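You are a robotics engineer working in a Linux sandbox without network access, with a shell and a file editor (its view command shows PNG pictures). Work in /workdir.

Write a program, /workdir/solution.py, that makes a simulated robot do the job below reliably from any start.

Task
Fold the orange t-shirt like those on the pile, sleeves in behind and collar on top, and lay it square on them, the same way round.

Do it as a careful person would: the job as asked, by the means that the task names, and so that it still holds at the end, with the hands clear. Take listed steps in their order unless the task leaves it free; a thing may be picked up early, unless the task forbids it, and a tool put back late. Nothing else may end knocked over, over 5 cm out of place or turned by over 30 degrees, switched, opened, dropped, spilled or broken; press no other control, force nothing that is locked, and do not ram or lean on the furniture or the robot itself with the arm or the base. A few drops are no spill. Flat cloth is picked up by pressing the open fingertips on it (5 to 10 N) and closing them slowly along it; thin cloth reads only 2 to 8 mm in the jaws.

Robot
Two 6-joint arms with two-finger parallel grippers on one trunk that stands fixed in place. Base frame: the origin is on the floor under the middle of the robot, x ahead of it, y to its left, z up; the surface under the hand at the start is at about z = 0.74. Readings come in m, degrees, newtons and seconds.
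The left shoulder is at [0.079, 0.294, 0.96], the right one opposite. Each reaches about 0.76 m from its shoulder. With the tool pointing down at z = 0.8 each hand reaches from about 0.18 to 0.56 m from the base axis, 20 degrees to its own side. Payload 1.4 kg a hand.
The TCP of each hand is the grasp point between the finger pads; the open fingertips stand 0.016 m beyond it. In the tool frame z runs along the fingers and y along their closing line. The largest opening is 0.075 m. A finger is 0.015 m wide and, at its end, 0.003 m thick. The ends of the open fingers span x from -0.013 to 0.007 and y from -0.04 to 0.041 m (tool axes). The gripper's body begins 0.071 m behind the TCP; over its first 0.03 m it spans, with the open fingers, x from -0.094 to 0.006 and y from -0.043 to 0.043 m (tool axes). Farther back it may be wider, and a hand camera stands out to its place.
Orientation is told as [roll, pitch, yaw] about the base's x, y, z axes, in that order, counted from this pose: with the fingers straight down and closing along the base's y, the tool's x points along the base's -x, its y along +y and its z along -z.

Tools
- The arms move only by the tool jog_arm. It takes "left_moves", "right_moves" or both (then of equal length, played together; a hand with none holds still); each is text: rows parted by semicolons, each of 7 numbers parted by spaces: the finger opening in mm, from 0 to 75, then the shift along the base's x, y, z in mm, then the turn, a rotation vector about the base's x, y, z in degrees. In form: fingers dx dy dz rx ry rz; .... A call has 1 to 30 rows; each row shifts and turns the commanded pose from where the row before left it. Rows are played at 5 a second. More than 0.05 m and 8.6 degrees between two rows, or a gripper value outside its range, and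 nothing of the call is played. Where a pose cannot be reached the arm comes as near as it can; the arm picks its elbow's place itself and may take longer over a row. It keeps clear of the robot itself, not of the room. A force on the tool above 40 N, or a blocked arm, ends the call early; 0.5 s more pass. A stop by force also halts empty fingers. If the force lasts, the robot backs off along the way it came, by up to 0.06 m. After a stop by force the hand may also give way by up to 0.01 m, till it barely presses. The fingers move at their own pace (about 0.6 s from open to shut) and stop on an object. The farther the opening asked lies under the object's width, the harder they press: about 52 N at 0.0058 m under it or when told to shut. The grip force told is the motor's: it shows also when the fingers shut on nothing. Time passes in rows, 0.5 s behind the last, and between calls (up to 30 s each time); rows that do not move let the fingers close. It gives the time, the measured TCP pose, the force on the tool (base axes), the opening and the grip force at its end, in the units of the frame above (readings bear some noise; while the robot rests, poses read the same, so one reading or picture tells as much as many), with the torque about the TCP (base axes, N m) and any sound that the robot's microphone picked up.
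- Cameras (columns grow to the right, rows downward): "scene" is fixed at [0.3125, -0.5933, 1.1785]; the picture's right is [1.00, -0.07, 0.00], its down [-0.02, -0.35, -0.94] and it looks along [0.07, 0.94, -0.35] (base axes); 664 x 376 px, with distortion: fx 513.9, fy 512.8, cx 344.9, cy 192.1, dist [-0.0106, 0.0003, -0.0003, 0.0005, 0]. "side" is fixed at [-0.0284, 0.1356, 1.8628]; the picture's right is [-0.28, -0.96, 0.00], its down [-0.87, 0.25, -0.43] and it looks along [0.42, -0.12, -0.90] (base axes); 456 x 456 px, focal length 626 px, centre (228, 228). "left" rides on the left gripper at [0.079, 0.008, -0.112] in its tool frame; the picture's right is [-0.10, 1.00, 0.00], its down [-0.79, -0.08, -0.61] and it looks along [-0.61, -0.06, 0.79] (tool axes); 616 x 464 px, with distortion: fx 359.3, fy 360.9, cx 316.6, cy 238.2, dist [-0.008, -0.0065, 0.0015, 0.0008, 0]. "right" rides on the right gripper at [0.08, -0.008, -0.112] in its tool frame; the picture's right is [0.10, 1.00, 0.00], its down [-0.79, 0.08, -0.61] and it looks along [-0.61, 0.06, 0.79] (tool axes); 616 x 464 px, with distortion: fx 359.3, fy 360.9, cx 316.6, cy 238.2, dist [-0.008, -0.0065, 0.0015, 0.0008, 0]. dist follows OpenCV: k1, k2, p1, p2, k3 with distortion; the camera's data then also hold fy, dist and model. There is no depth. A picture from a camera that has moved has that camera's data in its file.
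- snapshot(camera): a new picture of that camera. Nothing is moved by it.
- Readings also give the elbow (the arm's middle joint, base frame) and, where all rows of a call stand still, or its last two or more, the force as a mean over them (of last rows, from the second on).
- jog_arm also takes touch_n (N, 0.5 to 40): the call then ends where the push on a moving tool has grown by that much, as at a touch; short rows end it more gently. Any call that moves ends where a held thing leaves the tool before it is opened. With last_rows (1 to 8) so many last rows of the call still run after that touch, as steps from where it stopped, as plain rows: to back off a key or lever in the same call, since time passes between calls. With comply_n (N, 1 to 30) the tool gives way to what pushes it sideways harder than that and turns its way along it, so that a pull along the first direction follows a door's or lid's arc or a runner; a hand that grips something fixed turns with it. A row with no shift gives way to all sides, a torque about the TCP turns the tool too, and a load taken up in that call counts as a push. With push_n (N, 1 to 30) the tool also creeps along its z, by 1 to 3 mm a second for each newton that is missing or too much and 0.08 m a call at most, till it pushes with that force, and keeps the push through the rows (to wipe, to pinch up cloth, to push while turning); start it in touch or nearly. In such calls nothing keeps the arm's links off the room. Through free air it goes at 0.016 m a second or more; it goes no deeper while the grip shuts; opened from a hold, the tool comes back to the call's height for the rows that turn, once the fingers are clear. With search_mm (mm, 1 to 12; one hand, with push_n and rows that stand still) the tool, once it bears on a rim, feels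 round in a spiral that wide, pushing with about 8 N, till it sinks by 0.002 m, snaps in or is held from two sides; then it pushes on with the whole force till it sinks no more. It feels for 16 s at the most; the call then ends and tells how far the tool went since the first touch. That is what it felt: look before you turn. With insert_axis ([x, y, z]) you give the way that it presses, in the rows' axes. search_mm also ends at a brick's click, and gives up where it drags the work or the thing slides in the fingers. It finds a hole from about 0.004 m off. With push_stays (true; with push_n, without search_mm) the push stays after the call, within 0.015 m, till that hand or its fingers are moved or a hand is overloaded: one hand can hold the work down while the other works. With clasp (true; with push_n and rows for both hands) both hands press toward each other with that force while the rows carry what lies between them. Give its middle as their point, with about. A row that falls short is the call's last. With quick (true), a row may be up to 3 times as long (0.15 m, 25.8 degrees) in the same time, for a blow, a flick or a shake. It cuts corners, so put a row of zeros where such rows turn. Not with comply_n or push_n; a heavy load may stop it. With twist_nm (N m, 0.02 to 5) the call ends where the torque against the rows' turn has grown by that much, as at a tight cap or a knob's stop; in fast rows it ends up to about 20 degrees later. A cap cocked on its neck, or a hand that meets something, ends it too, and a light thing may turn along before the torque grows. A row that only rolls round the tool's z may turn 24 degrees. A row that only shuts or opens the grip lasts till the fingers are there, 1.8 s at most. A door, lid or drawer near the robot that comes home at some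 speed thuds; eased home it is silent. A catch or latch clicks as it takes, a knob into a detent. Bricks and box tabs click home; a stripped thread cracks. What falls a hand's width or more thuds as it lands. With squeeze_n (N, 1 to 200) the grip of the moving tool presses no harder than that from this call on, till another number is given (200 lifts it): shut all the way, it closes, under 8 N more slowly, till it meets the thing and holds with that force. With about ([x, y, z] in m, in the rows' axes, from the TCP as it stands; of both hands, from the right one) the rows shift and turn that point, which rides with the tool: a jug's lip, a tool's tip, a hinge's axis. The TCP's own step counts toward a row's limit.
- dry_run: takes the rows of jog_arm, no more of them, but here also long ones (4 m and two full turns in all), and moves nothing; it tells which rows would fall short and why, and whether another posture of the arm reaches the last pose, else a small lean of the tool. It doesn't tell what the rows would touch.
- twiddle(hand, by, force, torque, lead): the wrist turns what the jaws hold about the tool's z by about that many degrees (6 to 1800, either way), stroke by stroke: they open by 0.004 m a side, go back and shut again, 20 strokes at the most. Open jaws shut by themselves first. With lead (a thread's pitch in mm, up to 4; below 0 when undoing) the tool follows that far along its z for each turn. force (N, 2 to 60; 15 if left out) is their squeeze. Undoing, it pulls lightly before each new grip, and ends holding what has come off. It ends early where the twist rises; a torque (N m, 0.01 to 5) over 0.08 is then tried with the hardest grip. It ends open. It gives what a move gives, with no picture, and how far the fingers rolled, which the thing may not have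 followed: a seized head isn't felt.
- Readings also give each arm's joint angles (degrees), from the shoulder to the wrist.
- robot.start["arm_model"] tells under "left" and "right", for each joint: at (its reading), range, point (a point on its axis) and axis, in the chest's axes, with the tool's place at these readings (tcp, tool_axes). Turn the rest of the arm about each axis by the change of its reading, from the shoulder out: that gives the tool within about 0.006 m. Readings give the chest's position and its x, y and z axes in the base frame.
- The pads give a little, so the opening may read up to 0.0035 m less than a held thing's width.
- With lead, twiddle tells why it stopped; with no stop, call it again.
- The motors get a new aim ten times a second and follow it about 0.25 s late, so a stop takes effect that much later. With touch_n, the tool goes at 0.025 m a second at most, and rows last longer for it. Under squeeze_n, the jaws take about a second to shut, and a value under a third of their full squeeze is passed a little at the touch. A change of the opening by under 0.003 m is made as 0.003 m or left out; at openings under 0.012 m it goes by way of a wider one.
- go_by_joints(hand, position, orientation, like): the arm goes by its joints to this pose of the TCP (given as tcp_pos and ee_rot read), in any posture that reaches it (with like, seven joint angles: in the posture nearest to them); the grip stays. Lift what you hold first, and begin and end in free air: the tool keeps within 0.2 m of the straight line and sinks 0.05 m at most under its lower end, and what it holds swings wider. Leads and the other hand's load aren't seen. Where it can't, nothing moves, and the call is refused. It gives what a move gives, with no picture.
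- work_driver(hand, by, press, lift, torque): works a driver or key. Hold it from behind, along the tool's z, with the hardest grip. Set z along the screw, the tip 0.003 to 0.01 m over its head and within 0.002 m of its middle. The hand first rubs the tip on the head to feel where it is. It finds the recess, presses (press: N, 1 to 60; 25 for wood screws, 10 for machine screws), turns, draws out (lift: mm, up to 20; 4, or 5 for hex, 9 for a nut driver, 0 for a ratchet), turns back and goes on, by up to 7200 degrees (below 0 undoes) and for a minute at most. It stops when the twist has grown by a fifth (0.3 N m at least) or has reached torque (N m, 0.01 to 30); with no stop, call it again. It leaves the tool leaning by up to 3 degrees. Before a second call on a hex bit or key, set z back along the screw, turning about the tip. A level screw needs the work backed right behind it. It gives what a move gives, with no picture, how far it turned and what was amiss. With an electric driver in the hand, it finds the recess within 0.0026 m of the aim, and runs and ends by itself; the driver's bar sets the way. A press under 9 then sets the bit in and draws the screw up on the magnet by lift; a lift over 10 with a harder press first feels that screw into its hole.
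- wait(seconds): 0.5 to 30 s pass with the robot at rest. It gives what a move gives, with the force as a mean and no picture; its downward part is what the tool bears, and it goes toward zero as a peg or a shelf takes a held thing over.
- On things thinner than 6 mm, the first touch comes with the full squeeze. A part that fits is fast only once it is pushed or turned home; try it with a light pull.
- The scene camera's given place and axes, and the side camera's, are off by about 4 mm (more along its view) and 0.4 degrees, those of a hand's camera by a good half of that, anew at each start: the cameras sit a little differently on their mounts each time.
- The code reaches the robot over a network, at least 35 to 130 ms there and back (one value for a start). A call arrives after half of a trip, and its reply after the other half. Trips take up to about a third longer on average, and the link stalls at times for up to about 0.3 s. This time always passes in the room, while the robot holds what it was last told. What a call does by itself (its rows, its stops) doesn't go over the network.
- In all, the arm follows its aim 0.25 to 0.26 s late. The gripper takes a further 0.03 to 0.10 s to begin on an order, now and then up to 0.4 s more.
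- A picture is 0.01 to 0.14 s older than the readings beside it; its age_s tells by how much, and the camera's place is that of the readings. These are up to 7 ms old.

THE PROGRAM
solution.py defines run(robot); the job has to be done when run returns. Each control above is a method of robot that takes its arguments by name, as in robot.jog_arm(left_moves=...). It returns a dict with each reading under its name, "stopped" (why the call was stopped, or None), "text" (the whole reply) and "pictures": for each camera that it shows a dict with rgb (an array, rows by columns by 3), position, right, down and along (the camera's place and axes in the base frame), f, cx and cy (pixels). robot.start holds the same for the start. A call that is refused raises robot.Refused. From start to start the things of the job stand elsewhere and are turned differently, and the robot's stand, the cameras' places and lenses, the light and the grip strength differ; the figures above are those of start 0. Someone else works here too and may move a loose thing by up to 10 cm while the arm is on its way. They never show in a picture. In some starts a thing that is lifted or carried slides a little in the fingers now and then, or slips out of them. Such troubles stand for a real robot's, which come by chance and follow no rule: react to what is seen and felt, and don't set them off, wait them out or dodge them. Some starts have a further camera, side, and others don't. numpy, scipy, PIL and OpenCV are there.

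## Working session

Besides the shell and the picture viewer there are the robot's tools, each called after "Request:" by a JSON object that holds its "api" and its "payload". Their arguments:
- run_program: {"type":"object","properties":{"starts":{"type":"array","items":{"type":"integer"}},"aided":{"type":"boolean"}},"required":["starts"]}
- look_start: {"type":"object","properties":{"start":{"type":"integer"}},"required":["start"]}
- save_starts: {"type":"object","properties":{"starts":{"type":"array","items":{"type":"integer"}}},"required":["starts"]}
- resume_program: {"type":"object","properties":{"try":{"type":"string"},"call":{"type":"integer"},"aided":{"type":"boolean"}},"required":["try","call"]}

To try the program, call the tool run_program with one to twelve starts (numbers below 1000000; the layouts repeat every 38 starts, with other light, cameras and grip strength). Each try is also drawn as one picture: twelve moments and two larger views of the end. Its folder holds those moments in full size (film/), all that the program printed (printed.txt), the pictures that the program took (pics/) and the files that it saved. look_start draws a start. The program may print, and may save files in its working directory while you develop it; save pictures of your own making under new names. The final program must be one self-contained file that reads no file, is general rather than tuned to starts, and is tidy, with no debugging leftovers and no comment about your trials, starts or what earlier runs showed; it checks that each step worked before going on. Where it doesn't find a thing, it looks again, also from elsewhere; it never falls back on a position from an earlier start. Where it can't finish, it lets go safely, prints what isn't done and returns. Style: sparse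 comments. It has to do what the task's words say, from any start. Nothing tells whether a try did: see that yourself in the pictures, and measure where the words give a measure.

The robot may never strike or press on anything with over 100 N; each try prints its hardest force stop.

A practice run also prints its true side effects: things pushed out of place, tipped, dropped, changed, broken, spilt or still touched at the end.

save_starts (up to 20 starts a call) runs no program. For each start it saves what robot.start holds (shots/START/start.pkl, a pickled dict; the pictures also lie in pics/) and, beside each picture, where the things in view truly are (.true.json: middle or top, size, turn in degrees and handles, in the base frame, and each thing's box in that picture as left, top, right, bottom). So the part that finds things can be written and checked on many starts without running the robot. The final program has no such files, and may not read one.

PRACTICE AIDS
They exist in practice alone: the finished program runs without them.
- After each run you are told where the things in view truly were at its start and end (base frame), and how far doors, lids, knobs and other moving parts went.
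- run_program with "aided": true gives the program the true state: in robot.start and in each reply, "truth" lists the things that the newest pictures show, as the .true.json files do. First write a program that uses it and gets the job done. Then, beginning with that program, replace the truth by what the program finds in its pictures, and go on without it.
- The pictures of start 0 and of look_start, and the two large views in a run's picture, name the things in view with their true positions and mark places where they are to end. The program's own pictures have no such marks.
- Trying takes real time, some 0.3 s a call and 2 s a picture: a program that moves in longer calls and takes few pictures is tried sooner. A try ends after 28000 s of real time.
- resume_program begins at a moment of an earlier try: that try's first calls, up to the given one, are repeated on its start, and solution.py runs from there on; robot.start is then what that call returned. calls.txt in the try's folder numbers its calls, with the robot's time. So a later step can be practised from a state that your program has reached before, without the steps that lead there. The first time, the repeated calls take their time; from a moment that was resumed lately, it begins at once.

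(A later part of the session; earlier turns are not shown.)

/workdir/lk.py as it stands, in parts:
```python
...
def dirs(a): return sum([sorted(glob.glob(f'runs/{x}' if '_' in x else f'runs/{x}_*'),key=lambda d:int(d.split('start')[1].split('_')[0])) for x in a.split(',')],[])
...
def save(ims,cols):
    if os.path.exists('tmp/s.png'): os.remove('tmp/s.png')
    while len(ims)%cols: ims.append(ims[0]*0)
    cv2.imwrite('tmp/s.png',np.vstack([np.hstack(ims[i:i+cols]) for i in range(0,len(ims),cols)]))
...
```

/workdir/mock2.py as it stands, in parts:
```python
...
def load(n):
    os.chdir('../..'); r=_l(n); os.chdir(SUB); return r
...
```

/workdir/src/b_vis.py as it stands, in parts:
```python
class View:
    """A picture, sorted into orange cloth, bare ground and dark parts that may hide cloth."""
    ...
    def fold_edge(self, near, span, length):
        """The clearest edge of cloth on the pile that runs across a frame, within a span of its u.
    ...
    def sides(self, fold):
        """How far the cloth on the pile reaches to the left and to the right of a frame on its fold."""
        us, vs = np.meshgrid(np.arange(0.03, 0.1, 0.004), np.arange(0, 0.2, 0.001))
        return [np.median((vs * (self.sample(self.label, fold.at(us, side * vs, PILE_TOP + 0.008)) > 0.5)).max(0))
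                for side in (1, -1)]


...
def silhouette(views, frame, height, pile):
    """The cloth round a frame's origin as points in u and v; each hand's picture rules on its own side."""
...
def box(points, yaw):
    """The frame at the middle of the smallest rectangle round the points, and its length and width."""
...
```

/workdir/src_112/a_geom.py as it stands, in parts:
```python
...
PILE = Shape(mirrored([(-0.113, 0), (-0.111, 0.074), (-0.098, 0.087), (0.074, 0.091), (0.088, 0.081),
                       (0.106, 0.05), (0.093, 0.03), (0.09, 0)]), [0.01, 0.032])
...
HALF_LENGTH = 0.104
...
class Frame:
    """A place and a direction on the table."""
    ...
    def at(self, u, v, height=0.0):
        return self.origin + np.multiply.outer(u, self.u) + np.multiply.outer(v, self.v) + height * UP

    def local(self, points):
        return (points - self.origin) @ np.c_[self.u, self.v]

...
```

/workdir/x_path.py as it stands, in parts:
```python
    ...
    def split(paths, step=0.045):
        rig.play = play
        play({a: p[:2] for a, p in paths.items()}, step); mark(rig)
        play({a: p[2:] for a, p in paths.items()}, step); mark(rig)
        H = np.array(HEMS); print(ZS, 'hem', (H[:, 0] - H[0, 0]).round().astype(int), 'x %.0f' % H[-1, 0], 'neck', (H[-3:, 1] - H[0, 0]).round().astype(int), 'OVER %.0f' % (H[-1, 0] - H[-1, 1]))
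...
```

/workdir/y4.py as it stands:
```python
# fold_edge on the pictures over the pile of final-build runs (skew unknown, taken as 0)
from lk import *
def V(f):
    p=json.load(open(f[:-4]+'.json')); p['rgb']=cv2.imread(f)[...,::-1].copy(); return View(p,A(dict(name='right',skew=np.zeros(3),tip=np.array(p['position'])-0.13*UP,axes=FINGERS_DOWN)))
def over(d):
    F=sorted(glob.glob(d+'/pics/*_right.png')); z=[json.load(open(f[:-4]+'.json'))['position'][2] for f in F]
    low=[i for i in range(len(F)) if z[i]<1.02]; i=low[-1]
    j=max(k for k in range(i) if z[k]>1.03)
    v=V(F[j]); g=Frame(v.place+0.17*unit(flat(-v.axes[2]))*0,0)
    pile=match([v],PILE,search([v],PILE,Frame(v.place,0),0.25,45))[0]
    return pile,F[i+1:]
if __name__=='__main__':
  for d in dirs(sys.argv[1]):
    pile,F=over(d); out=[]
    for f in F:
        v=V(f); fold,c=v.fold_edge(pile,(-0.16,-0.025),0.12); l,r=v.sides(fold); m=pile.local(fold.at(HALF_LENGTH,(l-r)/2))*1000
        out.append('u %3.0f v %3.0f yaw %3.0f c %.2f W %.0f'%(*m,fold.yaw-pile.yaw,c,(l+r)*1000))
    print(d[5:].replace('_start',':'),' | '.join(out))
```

View /workdir/tmp/s_top.png

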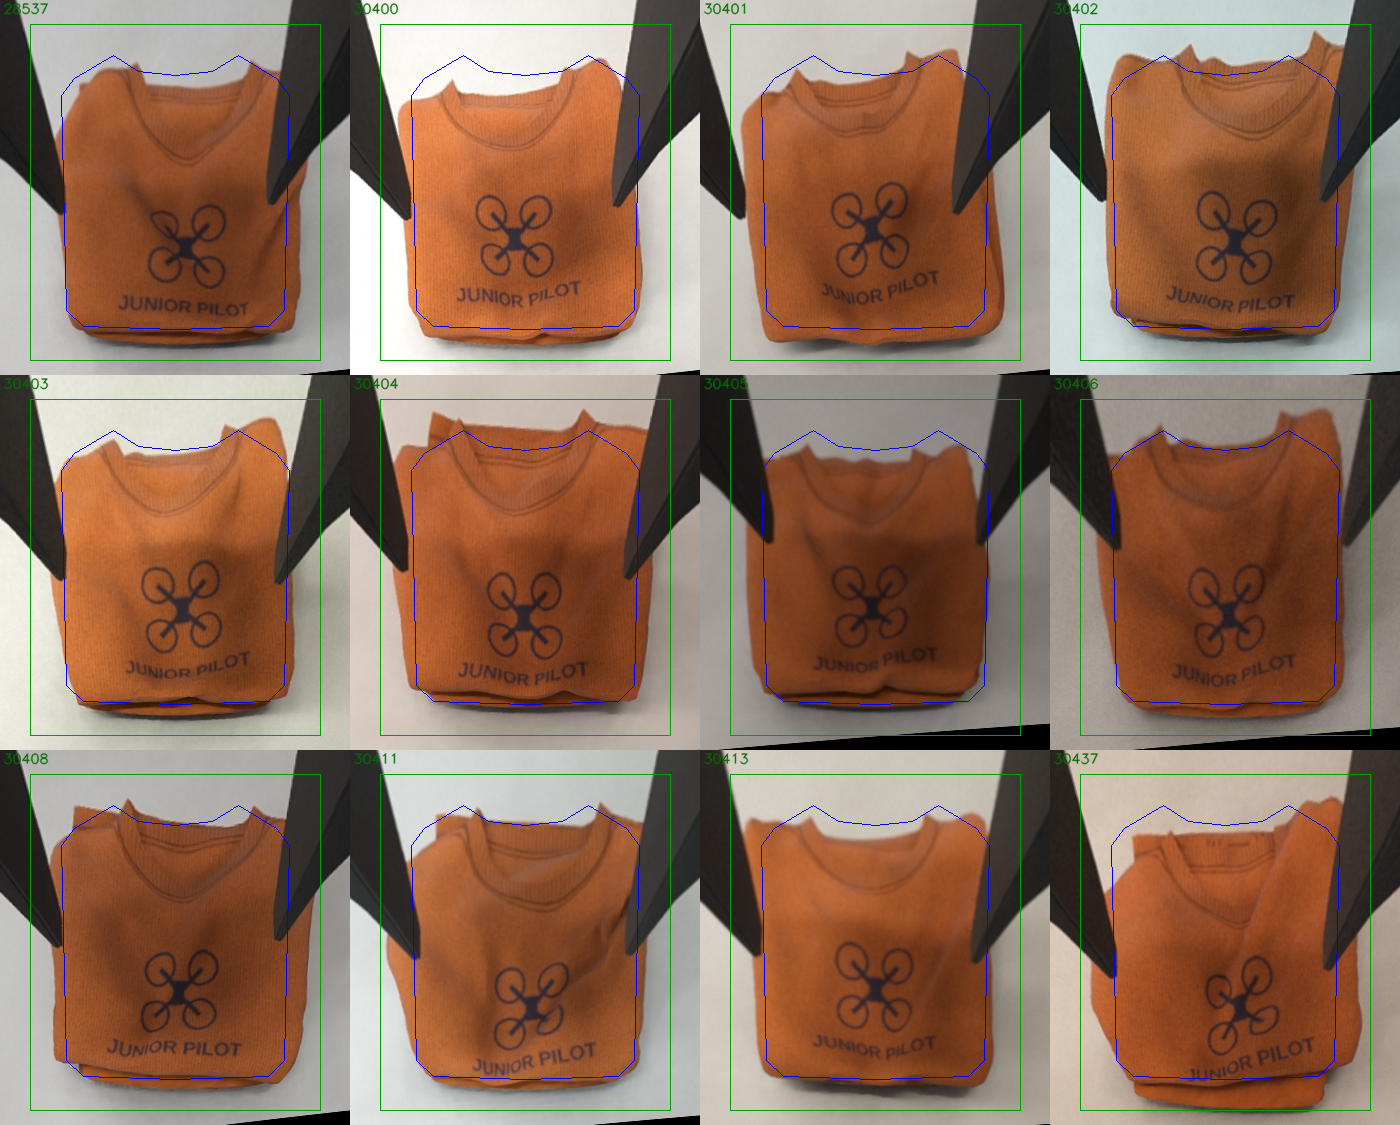

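View /workdir/tmp/s.png

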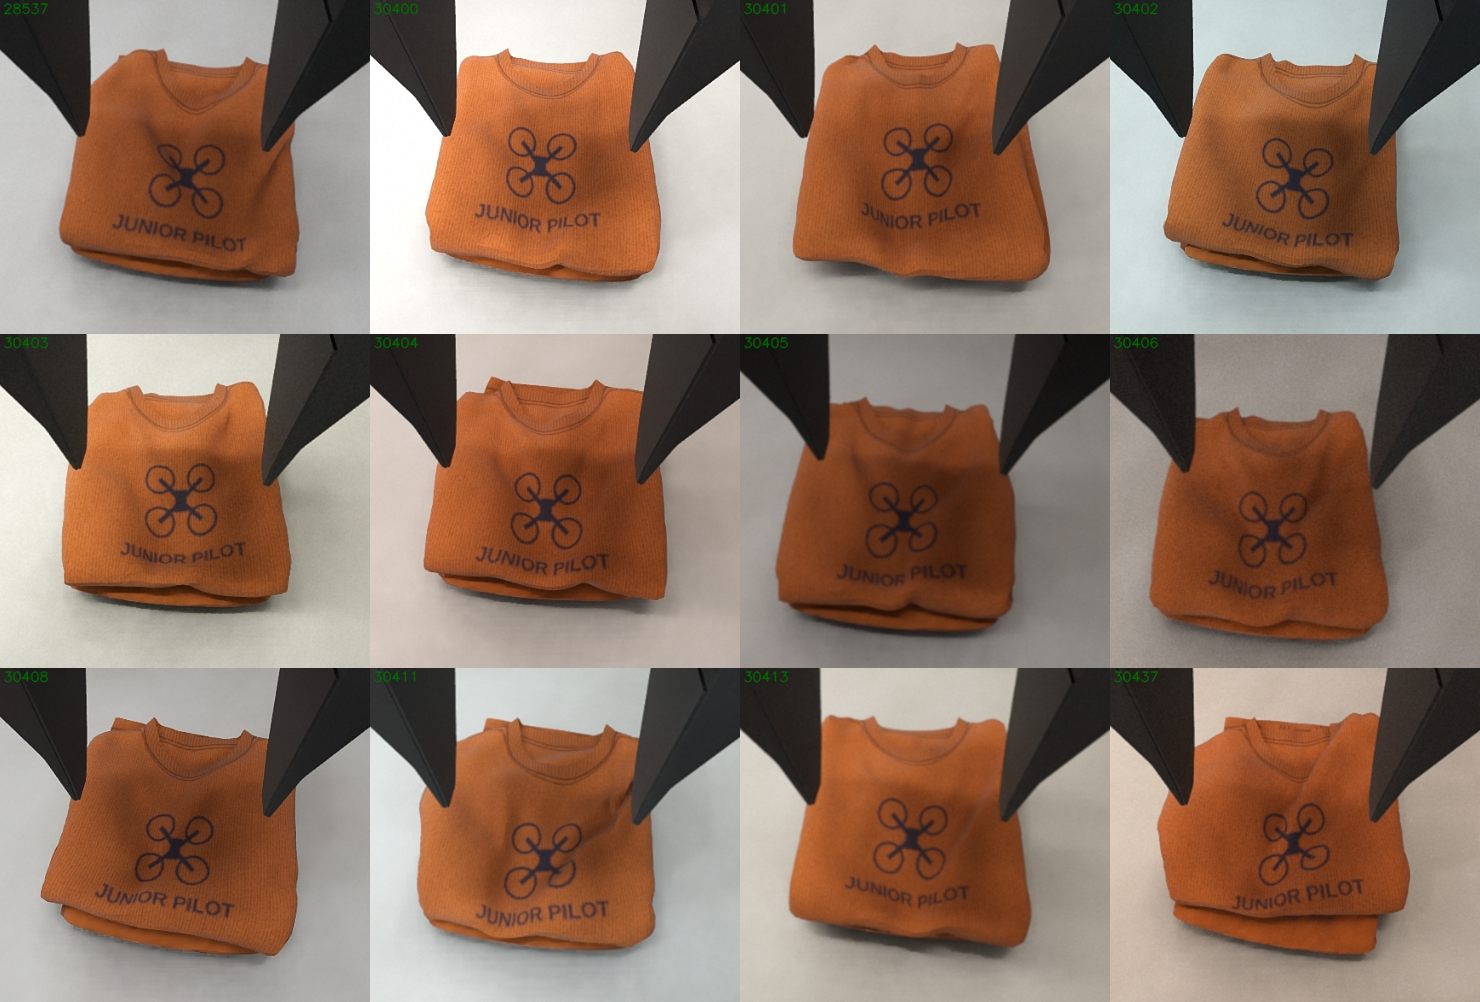

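```bash
cd /workdir && cat > n2.py <<'E'
from y4 import *
from multiprocessing import Pool
def VV(f):
    p=json.load(open(f[:-4]+'.json')); p['rgb']=cv2.imread(f)[...,::-1].copy(); return View(p)
def one(d):
  try:
    pile,F=over(d)
    v=V(F[0]); fold,c=v.fold_edge(pile,(-0.16,-0.025),0.12); l,r=v.sides(fold); m=pile.local(fold.at(HALF_LENGTH,(l-r)/2))*1000
    L=sorted(glob.glob(d+'/pics/*_left.png'))[-1]; n=int(L.split('/')[-1][:3]); R=d+'/pics/%03d_right.png'%(n-1)
    spot=np.array([0.39,max(-0.06,pile.at(*PILE.outline.T)[:,1].max()+0.2),0])
    pts=silhouette([VV(R),VV(L)],Frame(spot,0),0.012,pile); pk,sz=box(pts,100)
    s=int(d.split('start')[1])
    return [int(d[5:8]),s,s%38,*pile.origin[:2]*1000,pile.yaw,*pk.origin[:2]*1000,pk.yaw,*sz*1000,*m,fold.yaw-pile.yaw,(l+r)*1000]
  except Exception as e: return None
D=[d for r in ('094','095','097','110','111','112') for d in dirs(r)]
with Pool(6) as p: R=np.array([r for r in p.map(one,D) if r])
np.save('tmp/land.npy',R)
print('run start lay | pile x y yaw | packet x y yaw L W | land u v yaw W | turn dist')
for r in R[np.argsort(R[:,13])]: print('%3d %5d %2d | %4.0f %4.0f %4.0f | %4.0f %4.0f %4.0f %4.0f %4.0f | %3.0f %3.0f %3.0f %4.0f'%tuple(r),'| %4.0f %4.0f'%(r[8]-r[5],np.hypot(*(r[3:5]-r[6:8]))))
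E
time OMP_NUM_THREADS=1 python3 n2.py
```

```text
run start lay | pile x y yaw | packet x y yaw L W | land u v yaw W | turn dist
112 30437 37 |  453 -304   -9 |  432    4   86  231  179 |  55 -19 -22  224 |   95  310
 95 26613 13 |  466 -343    8 |  372  -57  104  205  177 |  39  -9 -19  198 |   96  301
111 28537 37 |  458 -306   -8 |  425    6   85  231  189 |  50 -18 -18  213 |   93  313
111 28533 33 |  429 -589   12 |  368  -51   78  242  184 |  37 -26 -16  196 |   66  541
 97 28509  9 |  405 -463   15 |  366  -66   70  227  181 |  47 -14 -16  197 |   56  399
 95 26637 37 |  455 -304   -8 |  435    6   74  235  186 |  48 -17 -16  210 |   82  311
 97 28508  8 |  483 -464  -32 |  375  -64  112  234  187 |  38 -12 -16  183 |  144  414
112 30408  8 |  483 -462  -32 |  382  -56  114  213  204 |  33 -21 -14  206 |  145  418
 95 26629 29 |  480 -463   11 |  399  -51  108  251  191 |  43 -18 -14  196 |   97  419
110 28516 16 |  409 -418   -0 |  364  -70   91  243  164 |  33  -9 -12  179 |   91  351
 97 28512 12 |  502 -495    2 |  378  -41  106  225  182 |  39 -19 -12  196 |  104  471
 97 28507  7 |  506 -565   13 |  371  -71   95  193  182 |  36 -12 -11  186 |   82  513
 95 26633 33 |  428 -589   13 |  374  -52   75  246  189 |  28 -19 -10  192 |   62  540
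111 28531 31 |  456 -389   15 |  374  -51  116  220  202 |  34 -11 -10  203 |  101  349
 94 24707  7 |  508 -568   13 |  384  -55   98  216  192 |  29 -25 -10  199 |   84  527
 95 26624 24 |  455 -498  -22 |  386  -61  118  212  191 |  32  -1 -10  191 |  140  442
112 30401  1 |  419 -294  -10 |  376   11   76  244  187 |  32  -4 -10  204 |   86  308
110 28517 17 |  493 -478   25 |  377  -57   90  212  196 |  40 -14  -9  196 |   65  437
110 28514 14 |  436 -557   24 |  371  -61   84  217  188 |  32 -20  -9  201 |   60  500
 97 28510 10 |  486 -484   27 |  382  -60   76  230  181 |  39 -15  -8  176 |   49  437
 94 24713 13 |  468 -342    8 |  372  -45  104  209  180 |  26   3  -8  188 |   96  312
 94 24714 14 |  439 -554   24 |  373  -60   82  215  188 |  27 -16  -8  200 |   58  499
 94 24724 24 |  455 -495  -22 |  383  -54  113  205  192 |  29  -4  -8  188 |  135  446
 94 24722 22 |  512 -474    1 |  379  -48  114  221  185 |  33  -9  -8  194 |  113  447
110 28522 22 |  513 -475    1 |  387  -45  110  216  186 |  41  -2  -8  186 |  108  448
112 30411 11 |  477 -389  -21 |  378  -60  106  220  196 |  32  -8  -8  194 |  128  343
110 28532 32 |  428 -508   28 |  361  -69   75  211  179 |  31 -10  -7  190 |   47  444
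110 28520 20 |  416 -554  -11 |  376  -54  103  216  193 |  33  -4  -7  198 |  114  502
 97 28505  5 |  448 -440    2 |  360  -79  110  202  203 |  45 -16  -6  199 |  108  372
 94 24700  0 |  412 -398  -25 |  371  -59  102  246  186 |  21 -11  -6  198 |  127  341
 95 26627 27 |  285 -477    5 |  348  -60   86  263  190 |  31 -14  -6  198 |   81  422
 97 28511 11 |  474 -387  -21 |  375  -57  106  236  190 |  26  -1  -6  188 |  127  345
111 28524 24 |  452 -496  -22 |  389  -52  111  207  191 |  25  -4  -6  192 |  133  448
 94 24711 11 |  476 -388  -21 |  379  -52  110  219  203 |  19  -9  -6  206 |  131  349
110 28528 28 |  433 -512   -0 |  385  -60   94  203  175 |  34   1  -5  184 |   94  454
112 30405  5 |  457 -441    2 |  355  -72  108  194  185 |  35  -1  -4  192 |  105  384
112 30406  6 |  516 -584  -25 |  385  -64  112  209  187 |  28  -3  -4  195 |  137  536
 94 24706  6 |  513 -580  -25 |  388  -65  114  208  188 |  28  -5  -4  200 |  138  530
 97 28502  2 |  480 -510   -2 |  377  -48  114  209  196 |  34  -3  -4  194 |  116  473
111 28527 27 |  283 -474    5 |  345  -64   89  252  174 |  34  -7  -4  192 |   84  414
112 30413 13 |  466 -345    8 |  367  -43  109  225  190 |  30   2  -4  192 |  101  318
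 97 28500  0 |  412 -399  -25 |  380  -58   92  238  172 |  31  -7  -4  187 |  117  343
110 28518 18 |  450 -455    0 |  377  -59   98  215  185 |  40  -1  -4  184 |   98  402
110 28515 15 |  383 -432  -20 |  381  -66  119  216  192 |  21  -4  -4  192 |  139  365
110 28521 21 |  339 -468   -6 |  357  -50   92  223  189 |  32  -2  -4  191 |   98  418
112 30404  4 |  459 -436    5 |  404  -39  116  170  194 |  40   1  -4  205 |  111  401
 95 26634 34 |  506 -532   36 |  374  -54   84  220  180 |  37 -10  -4  182 |   49  495
111 28535 35 |  344 -381   31 |  374  -72   78  220  179 |  34 -14  -3  196 |   46  311
111 28530 30 |  440 -413   23 |  349  -66  100  235  181 |  39  -0  -2  180 |   76  359
111 28526 26 |  387 -444    7 |  373  -55   96  245  198 |  29 -10  -2  194 |   88  389
112 30403  3 |  406 -515    4 |  374  -63   93  217  186 |  28  -5  -2  188 |   89  453
 97 28503  3 |  403 -515    4 |  379  -51  100  220  187 |  33  -5  -2  200 |   95  465
 94 24737 37 |  459 -303   -8 |  444   11   84  225  182 |  25  10  -2  196 |   93  314
 95 26601  1 |  419 -300  -10 |  370    0   86  228  171 |  23   1  -2  188 |   95  304
 94 24723 23 |  415 -424  -17 |  380  -49  111  228  187 |  27  10  -2  184 |  128  376
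112 30400  0 |  414 -401  -25 |  376  -64  102  238  158 |  22  -1  -1  188 |  127  339
 95 26631 31 |  452 -389   15 |  365  -43  124  227  195 |  25  -0  -1  194 |  110  357
111 28529 29 |  481 -468   11 |  389  -57  114  254  195 |  32  -6  -1  182 |  103  420
110 28519 19 |  409 -349    2 |  373  -34  106  221  188 |  32   3  -1  190 |  104  317
 94 24708  8 |  481 -460  -32 |  376  -63  112  218  184 |  28  -0  -0  186 |  144  411
 97 28504  4 |  461 -438    5 |  413  -40  108  190  148 |  33  10   0  193 |  103  401
 94 24701  1 |  419 -300  -10 |  384    6   78  235  175 |  23  -3   0  196 |   87  308
110 28523 23 |  409 -419  -16 |  372  -45  117  223  191 |  22   3   0  193 |  133  376
111 28534 34 |  505 -534   35 |  372  -52   80  233  180 |  33   3   1  188 |   45  500
 95 26625 25 |  365 -417   -1 |  379  -55   90  188  184 |  29   3   2  190 |   91  362
112 28537 37 |  459 -306   -9 |  432   13   82  226  181 |  22  16   2  184 |   91  320
 95 26626 26 |  388 -445    7 |  375  -55  100  239  205 |  28  -5   4  207 |   92  391
 97 28506  6 |  516 -583  -25 |  385  -68  114  205  190 |  28  12   4  194 |  139  531
111 28536 36 |  392 -483   -2 |  379  -59  105  205  192 |  27   7   4  201 |  107  424
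real	0m14.367s
user	0m25.398s
sys	0m2.340s
```

View /workdir/runs/112_start30437/film.png

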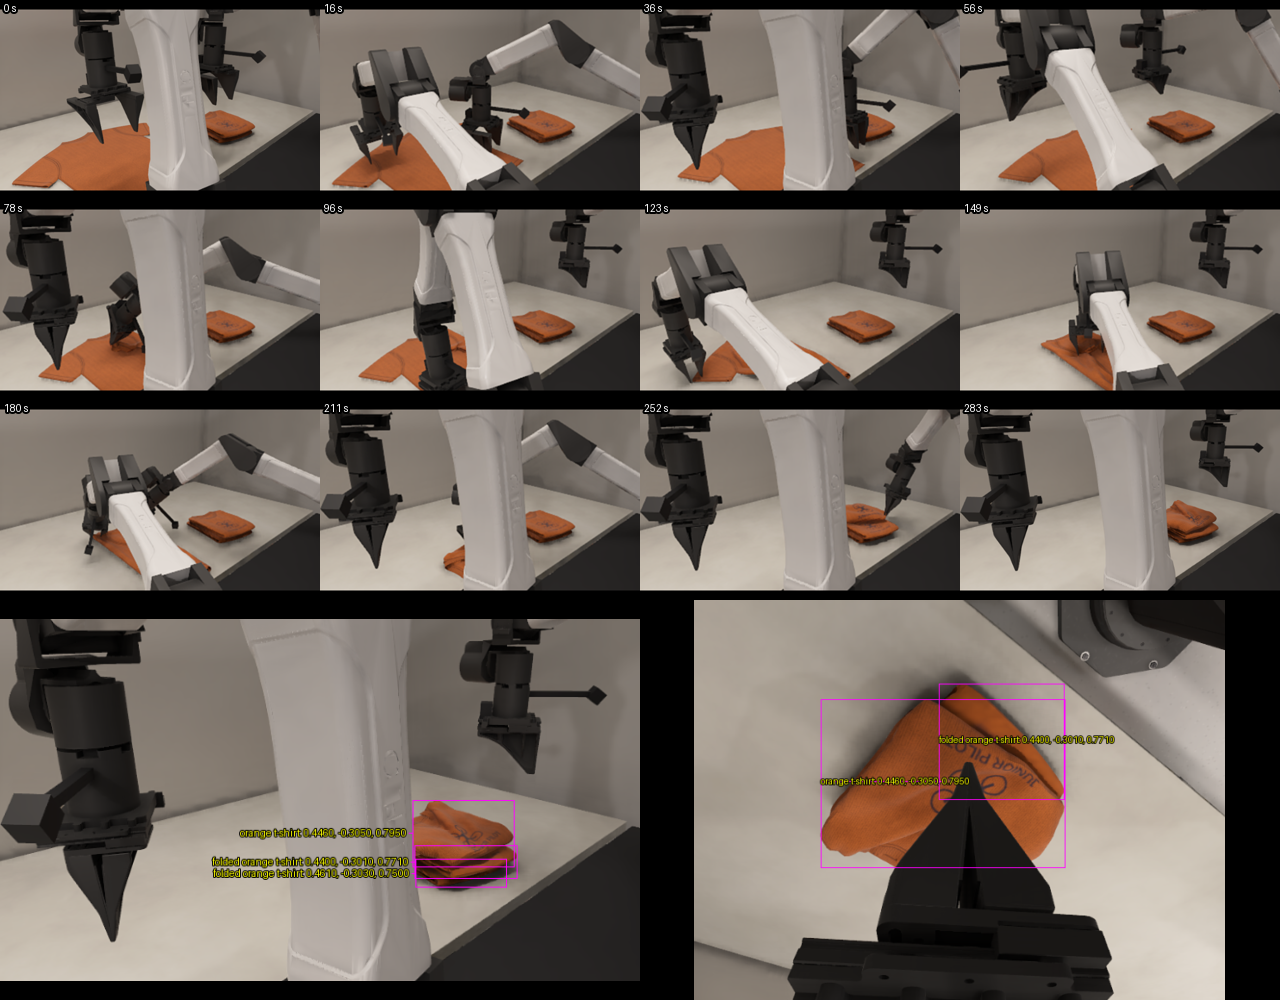

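```bash
cd /workdir; cmp solution.py runs/112_start30413/solution.py && cmp solution.py final_112.py && echo "solution.py = tested file"; grep -nE "open\(|truth|pickle|import os|#dev" solution.py; python3 - <<'E'
import glob, cv2, numpy as np, re
for d in sorted(glob.glob('runs/112_*')):
    s=''
    for l in open(d+'/calls.txt'):
        s+='S' if 'snapshot' in l else 'j'
    print(d[-5:], re.sub(r'j+',lambda m:str(len(m.group())),s).replace('S','.'))
F=sorted(glob.glob('runs/112_start30411/pics/*.png'))[-3:]
G=sorted(glob.glob('runs/112_start30401/pics/*.png'))[12:]
cv2.imwrite('tmp/s.png',np.hstack([cv2.imread(f)[:330,80:540] for f in F]))
ims=[]
for f in G:
    im=cv2.resize(cv2.imread(f),(220,166)); cv2.putText(im,f.split('/')[-1],(3,12),0,0.4,(0,255,0)); ims.append(im)
while len(ims)%7: ims.append(0*ims[0])
cv2.imwrite('tmp/s2.png',np.vstack([np.hstack(ims[i:i+7]) for i in range(0,len(ims),7)]))
E
```

```text
solution.py = tested file
28537 1....1.1.1..8..2.8..2.11....2.9..2.10..1..8..2.9.9..2..10..2.1.1.9.10.1
30400 1....1.1.1..8..2.8..2.7....2.9..2.7..1..2.7.9..2..11..2.1.1.12.9.1
30401 1....1.1.1..8..2.8..2.10....2.9..2.8.8..1..11..2.9.7..2..9..2.1.1.13.9.1
30402 1....1.1.1..9..2.8..2.9....2.8..2.8..1..2.7.7..2..11..2.1.1.13.8.1
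30403 1....1.1.1..6..1..7..2.8..2.10....2.8..2.8..1..2.7.8..2..11..2.1.1.11.10.1
30404 1....1.1.1..9..2.8..2.11....2.11..2.11..1..2.6.9..2..11..2.1.1.13.9.1
30405 1....1.1.1..6..2.9..2.8....2.8..2.8..1..2.7.9..2..11..2.1.1.10.8.1
30406 1....1.1.1..9..2.8..2.8....2.9..2.10..1..2.7.6..2..11..2.1.1.13.9.1
30408 1....1.1.1..9..2.11..2.10....2.8..2.11..1..2.9.9..2..11..2.1.1.12.10.1
30411 1....1.1.1..8..2.8..2.9....2.9..2.8..1..2.7.7..2..11..2.1.1.14.10.3.1
30413 1....1.1.1..6..2.11..2.9....2.9..2.10..1..11..2.6.5..2..9..2.1.1.10.9.1
30437 1....1.1.1..8..2.11..2.9....2.9..2.11..1..11..2.6.6..2..11..2.1.1.10.8.1
```

View /workdir/tmp/s.png

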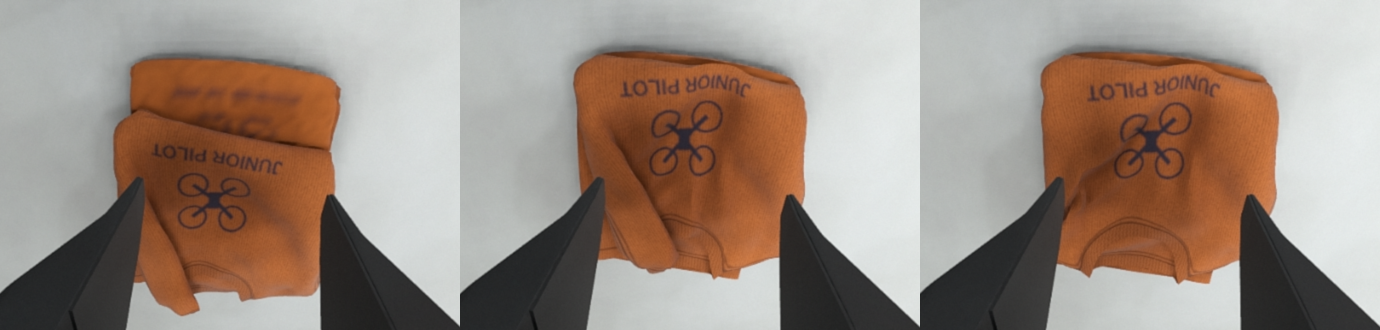

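View /workdir/tmp/s2.png

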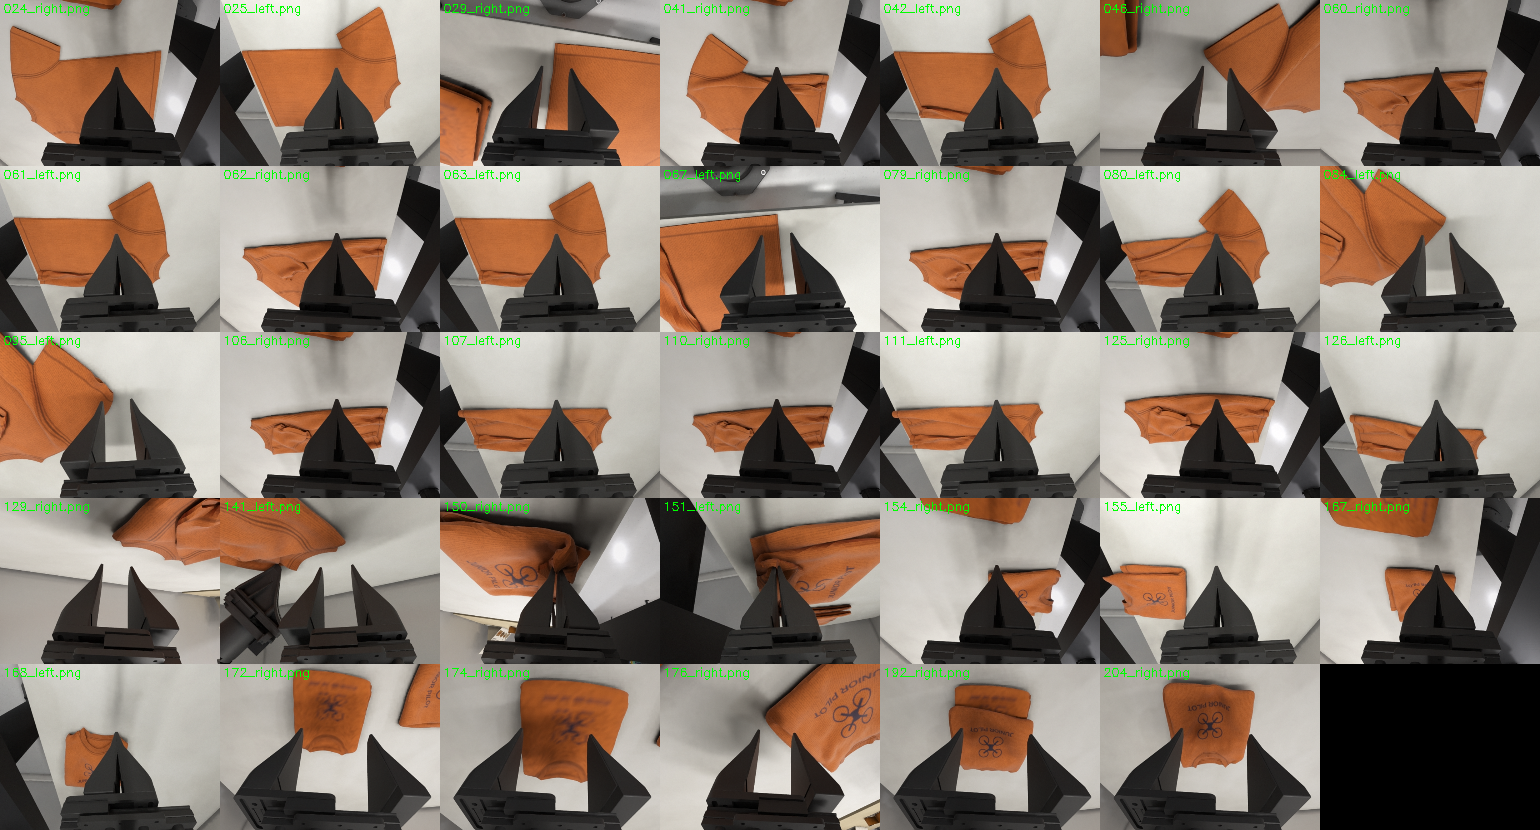

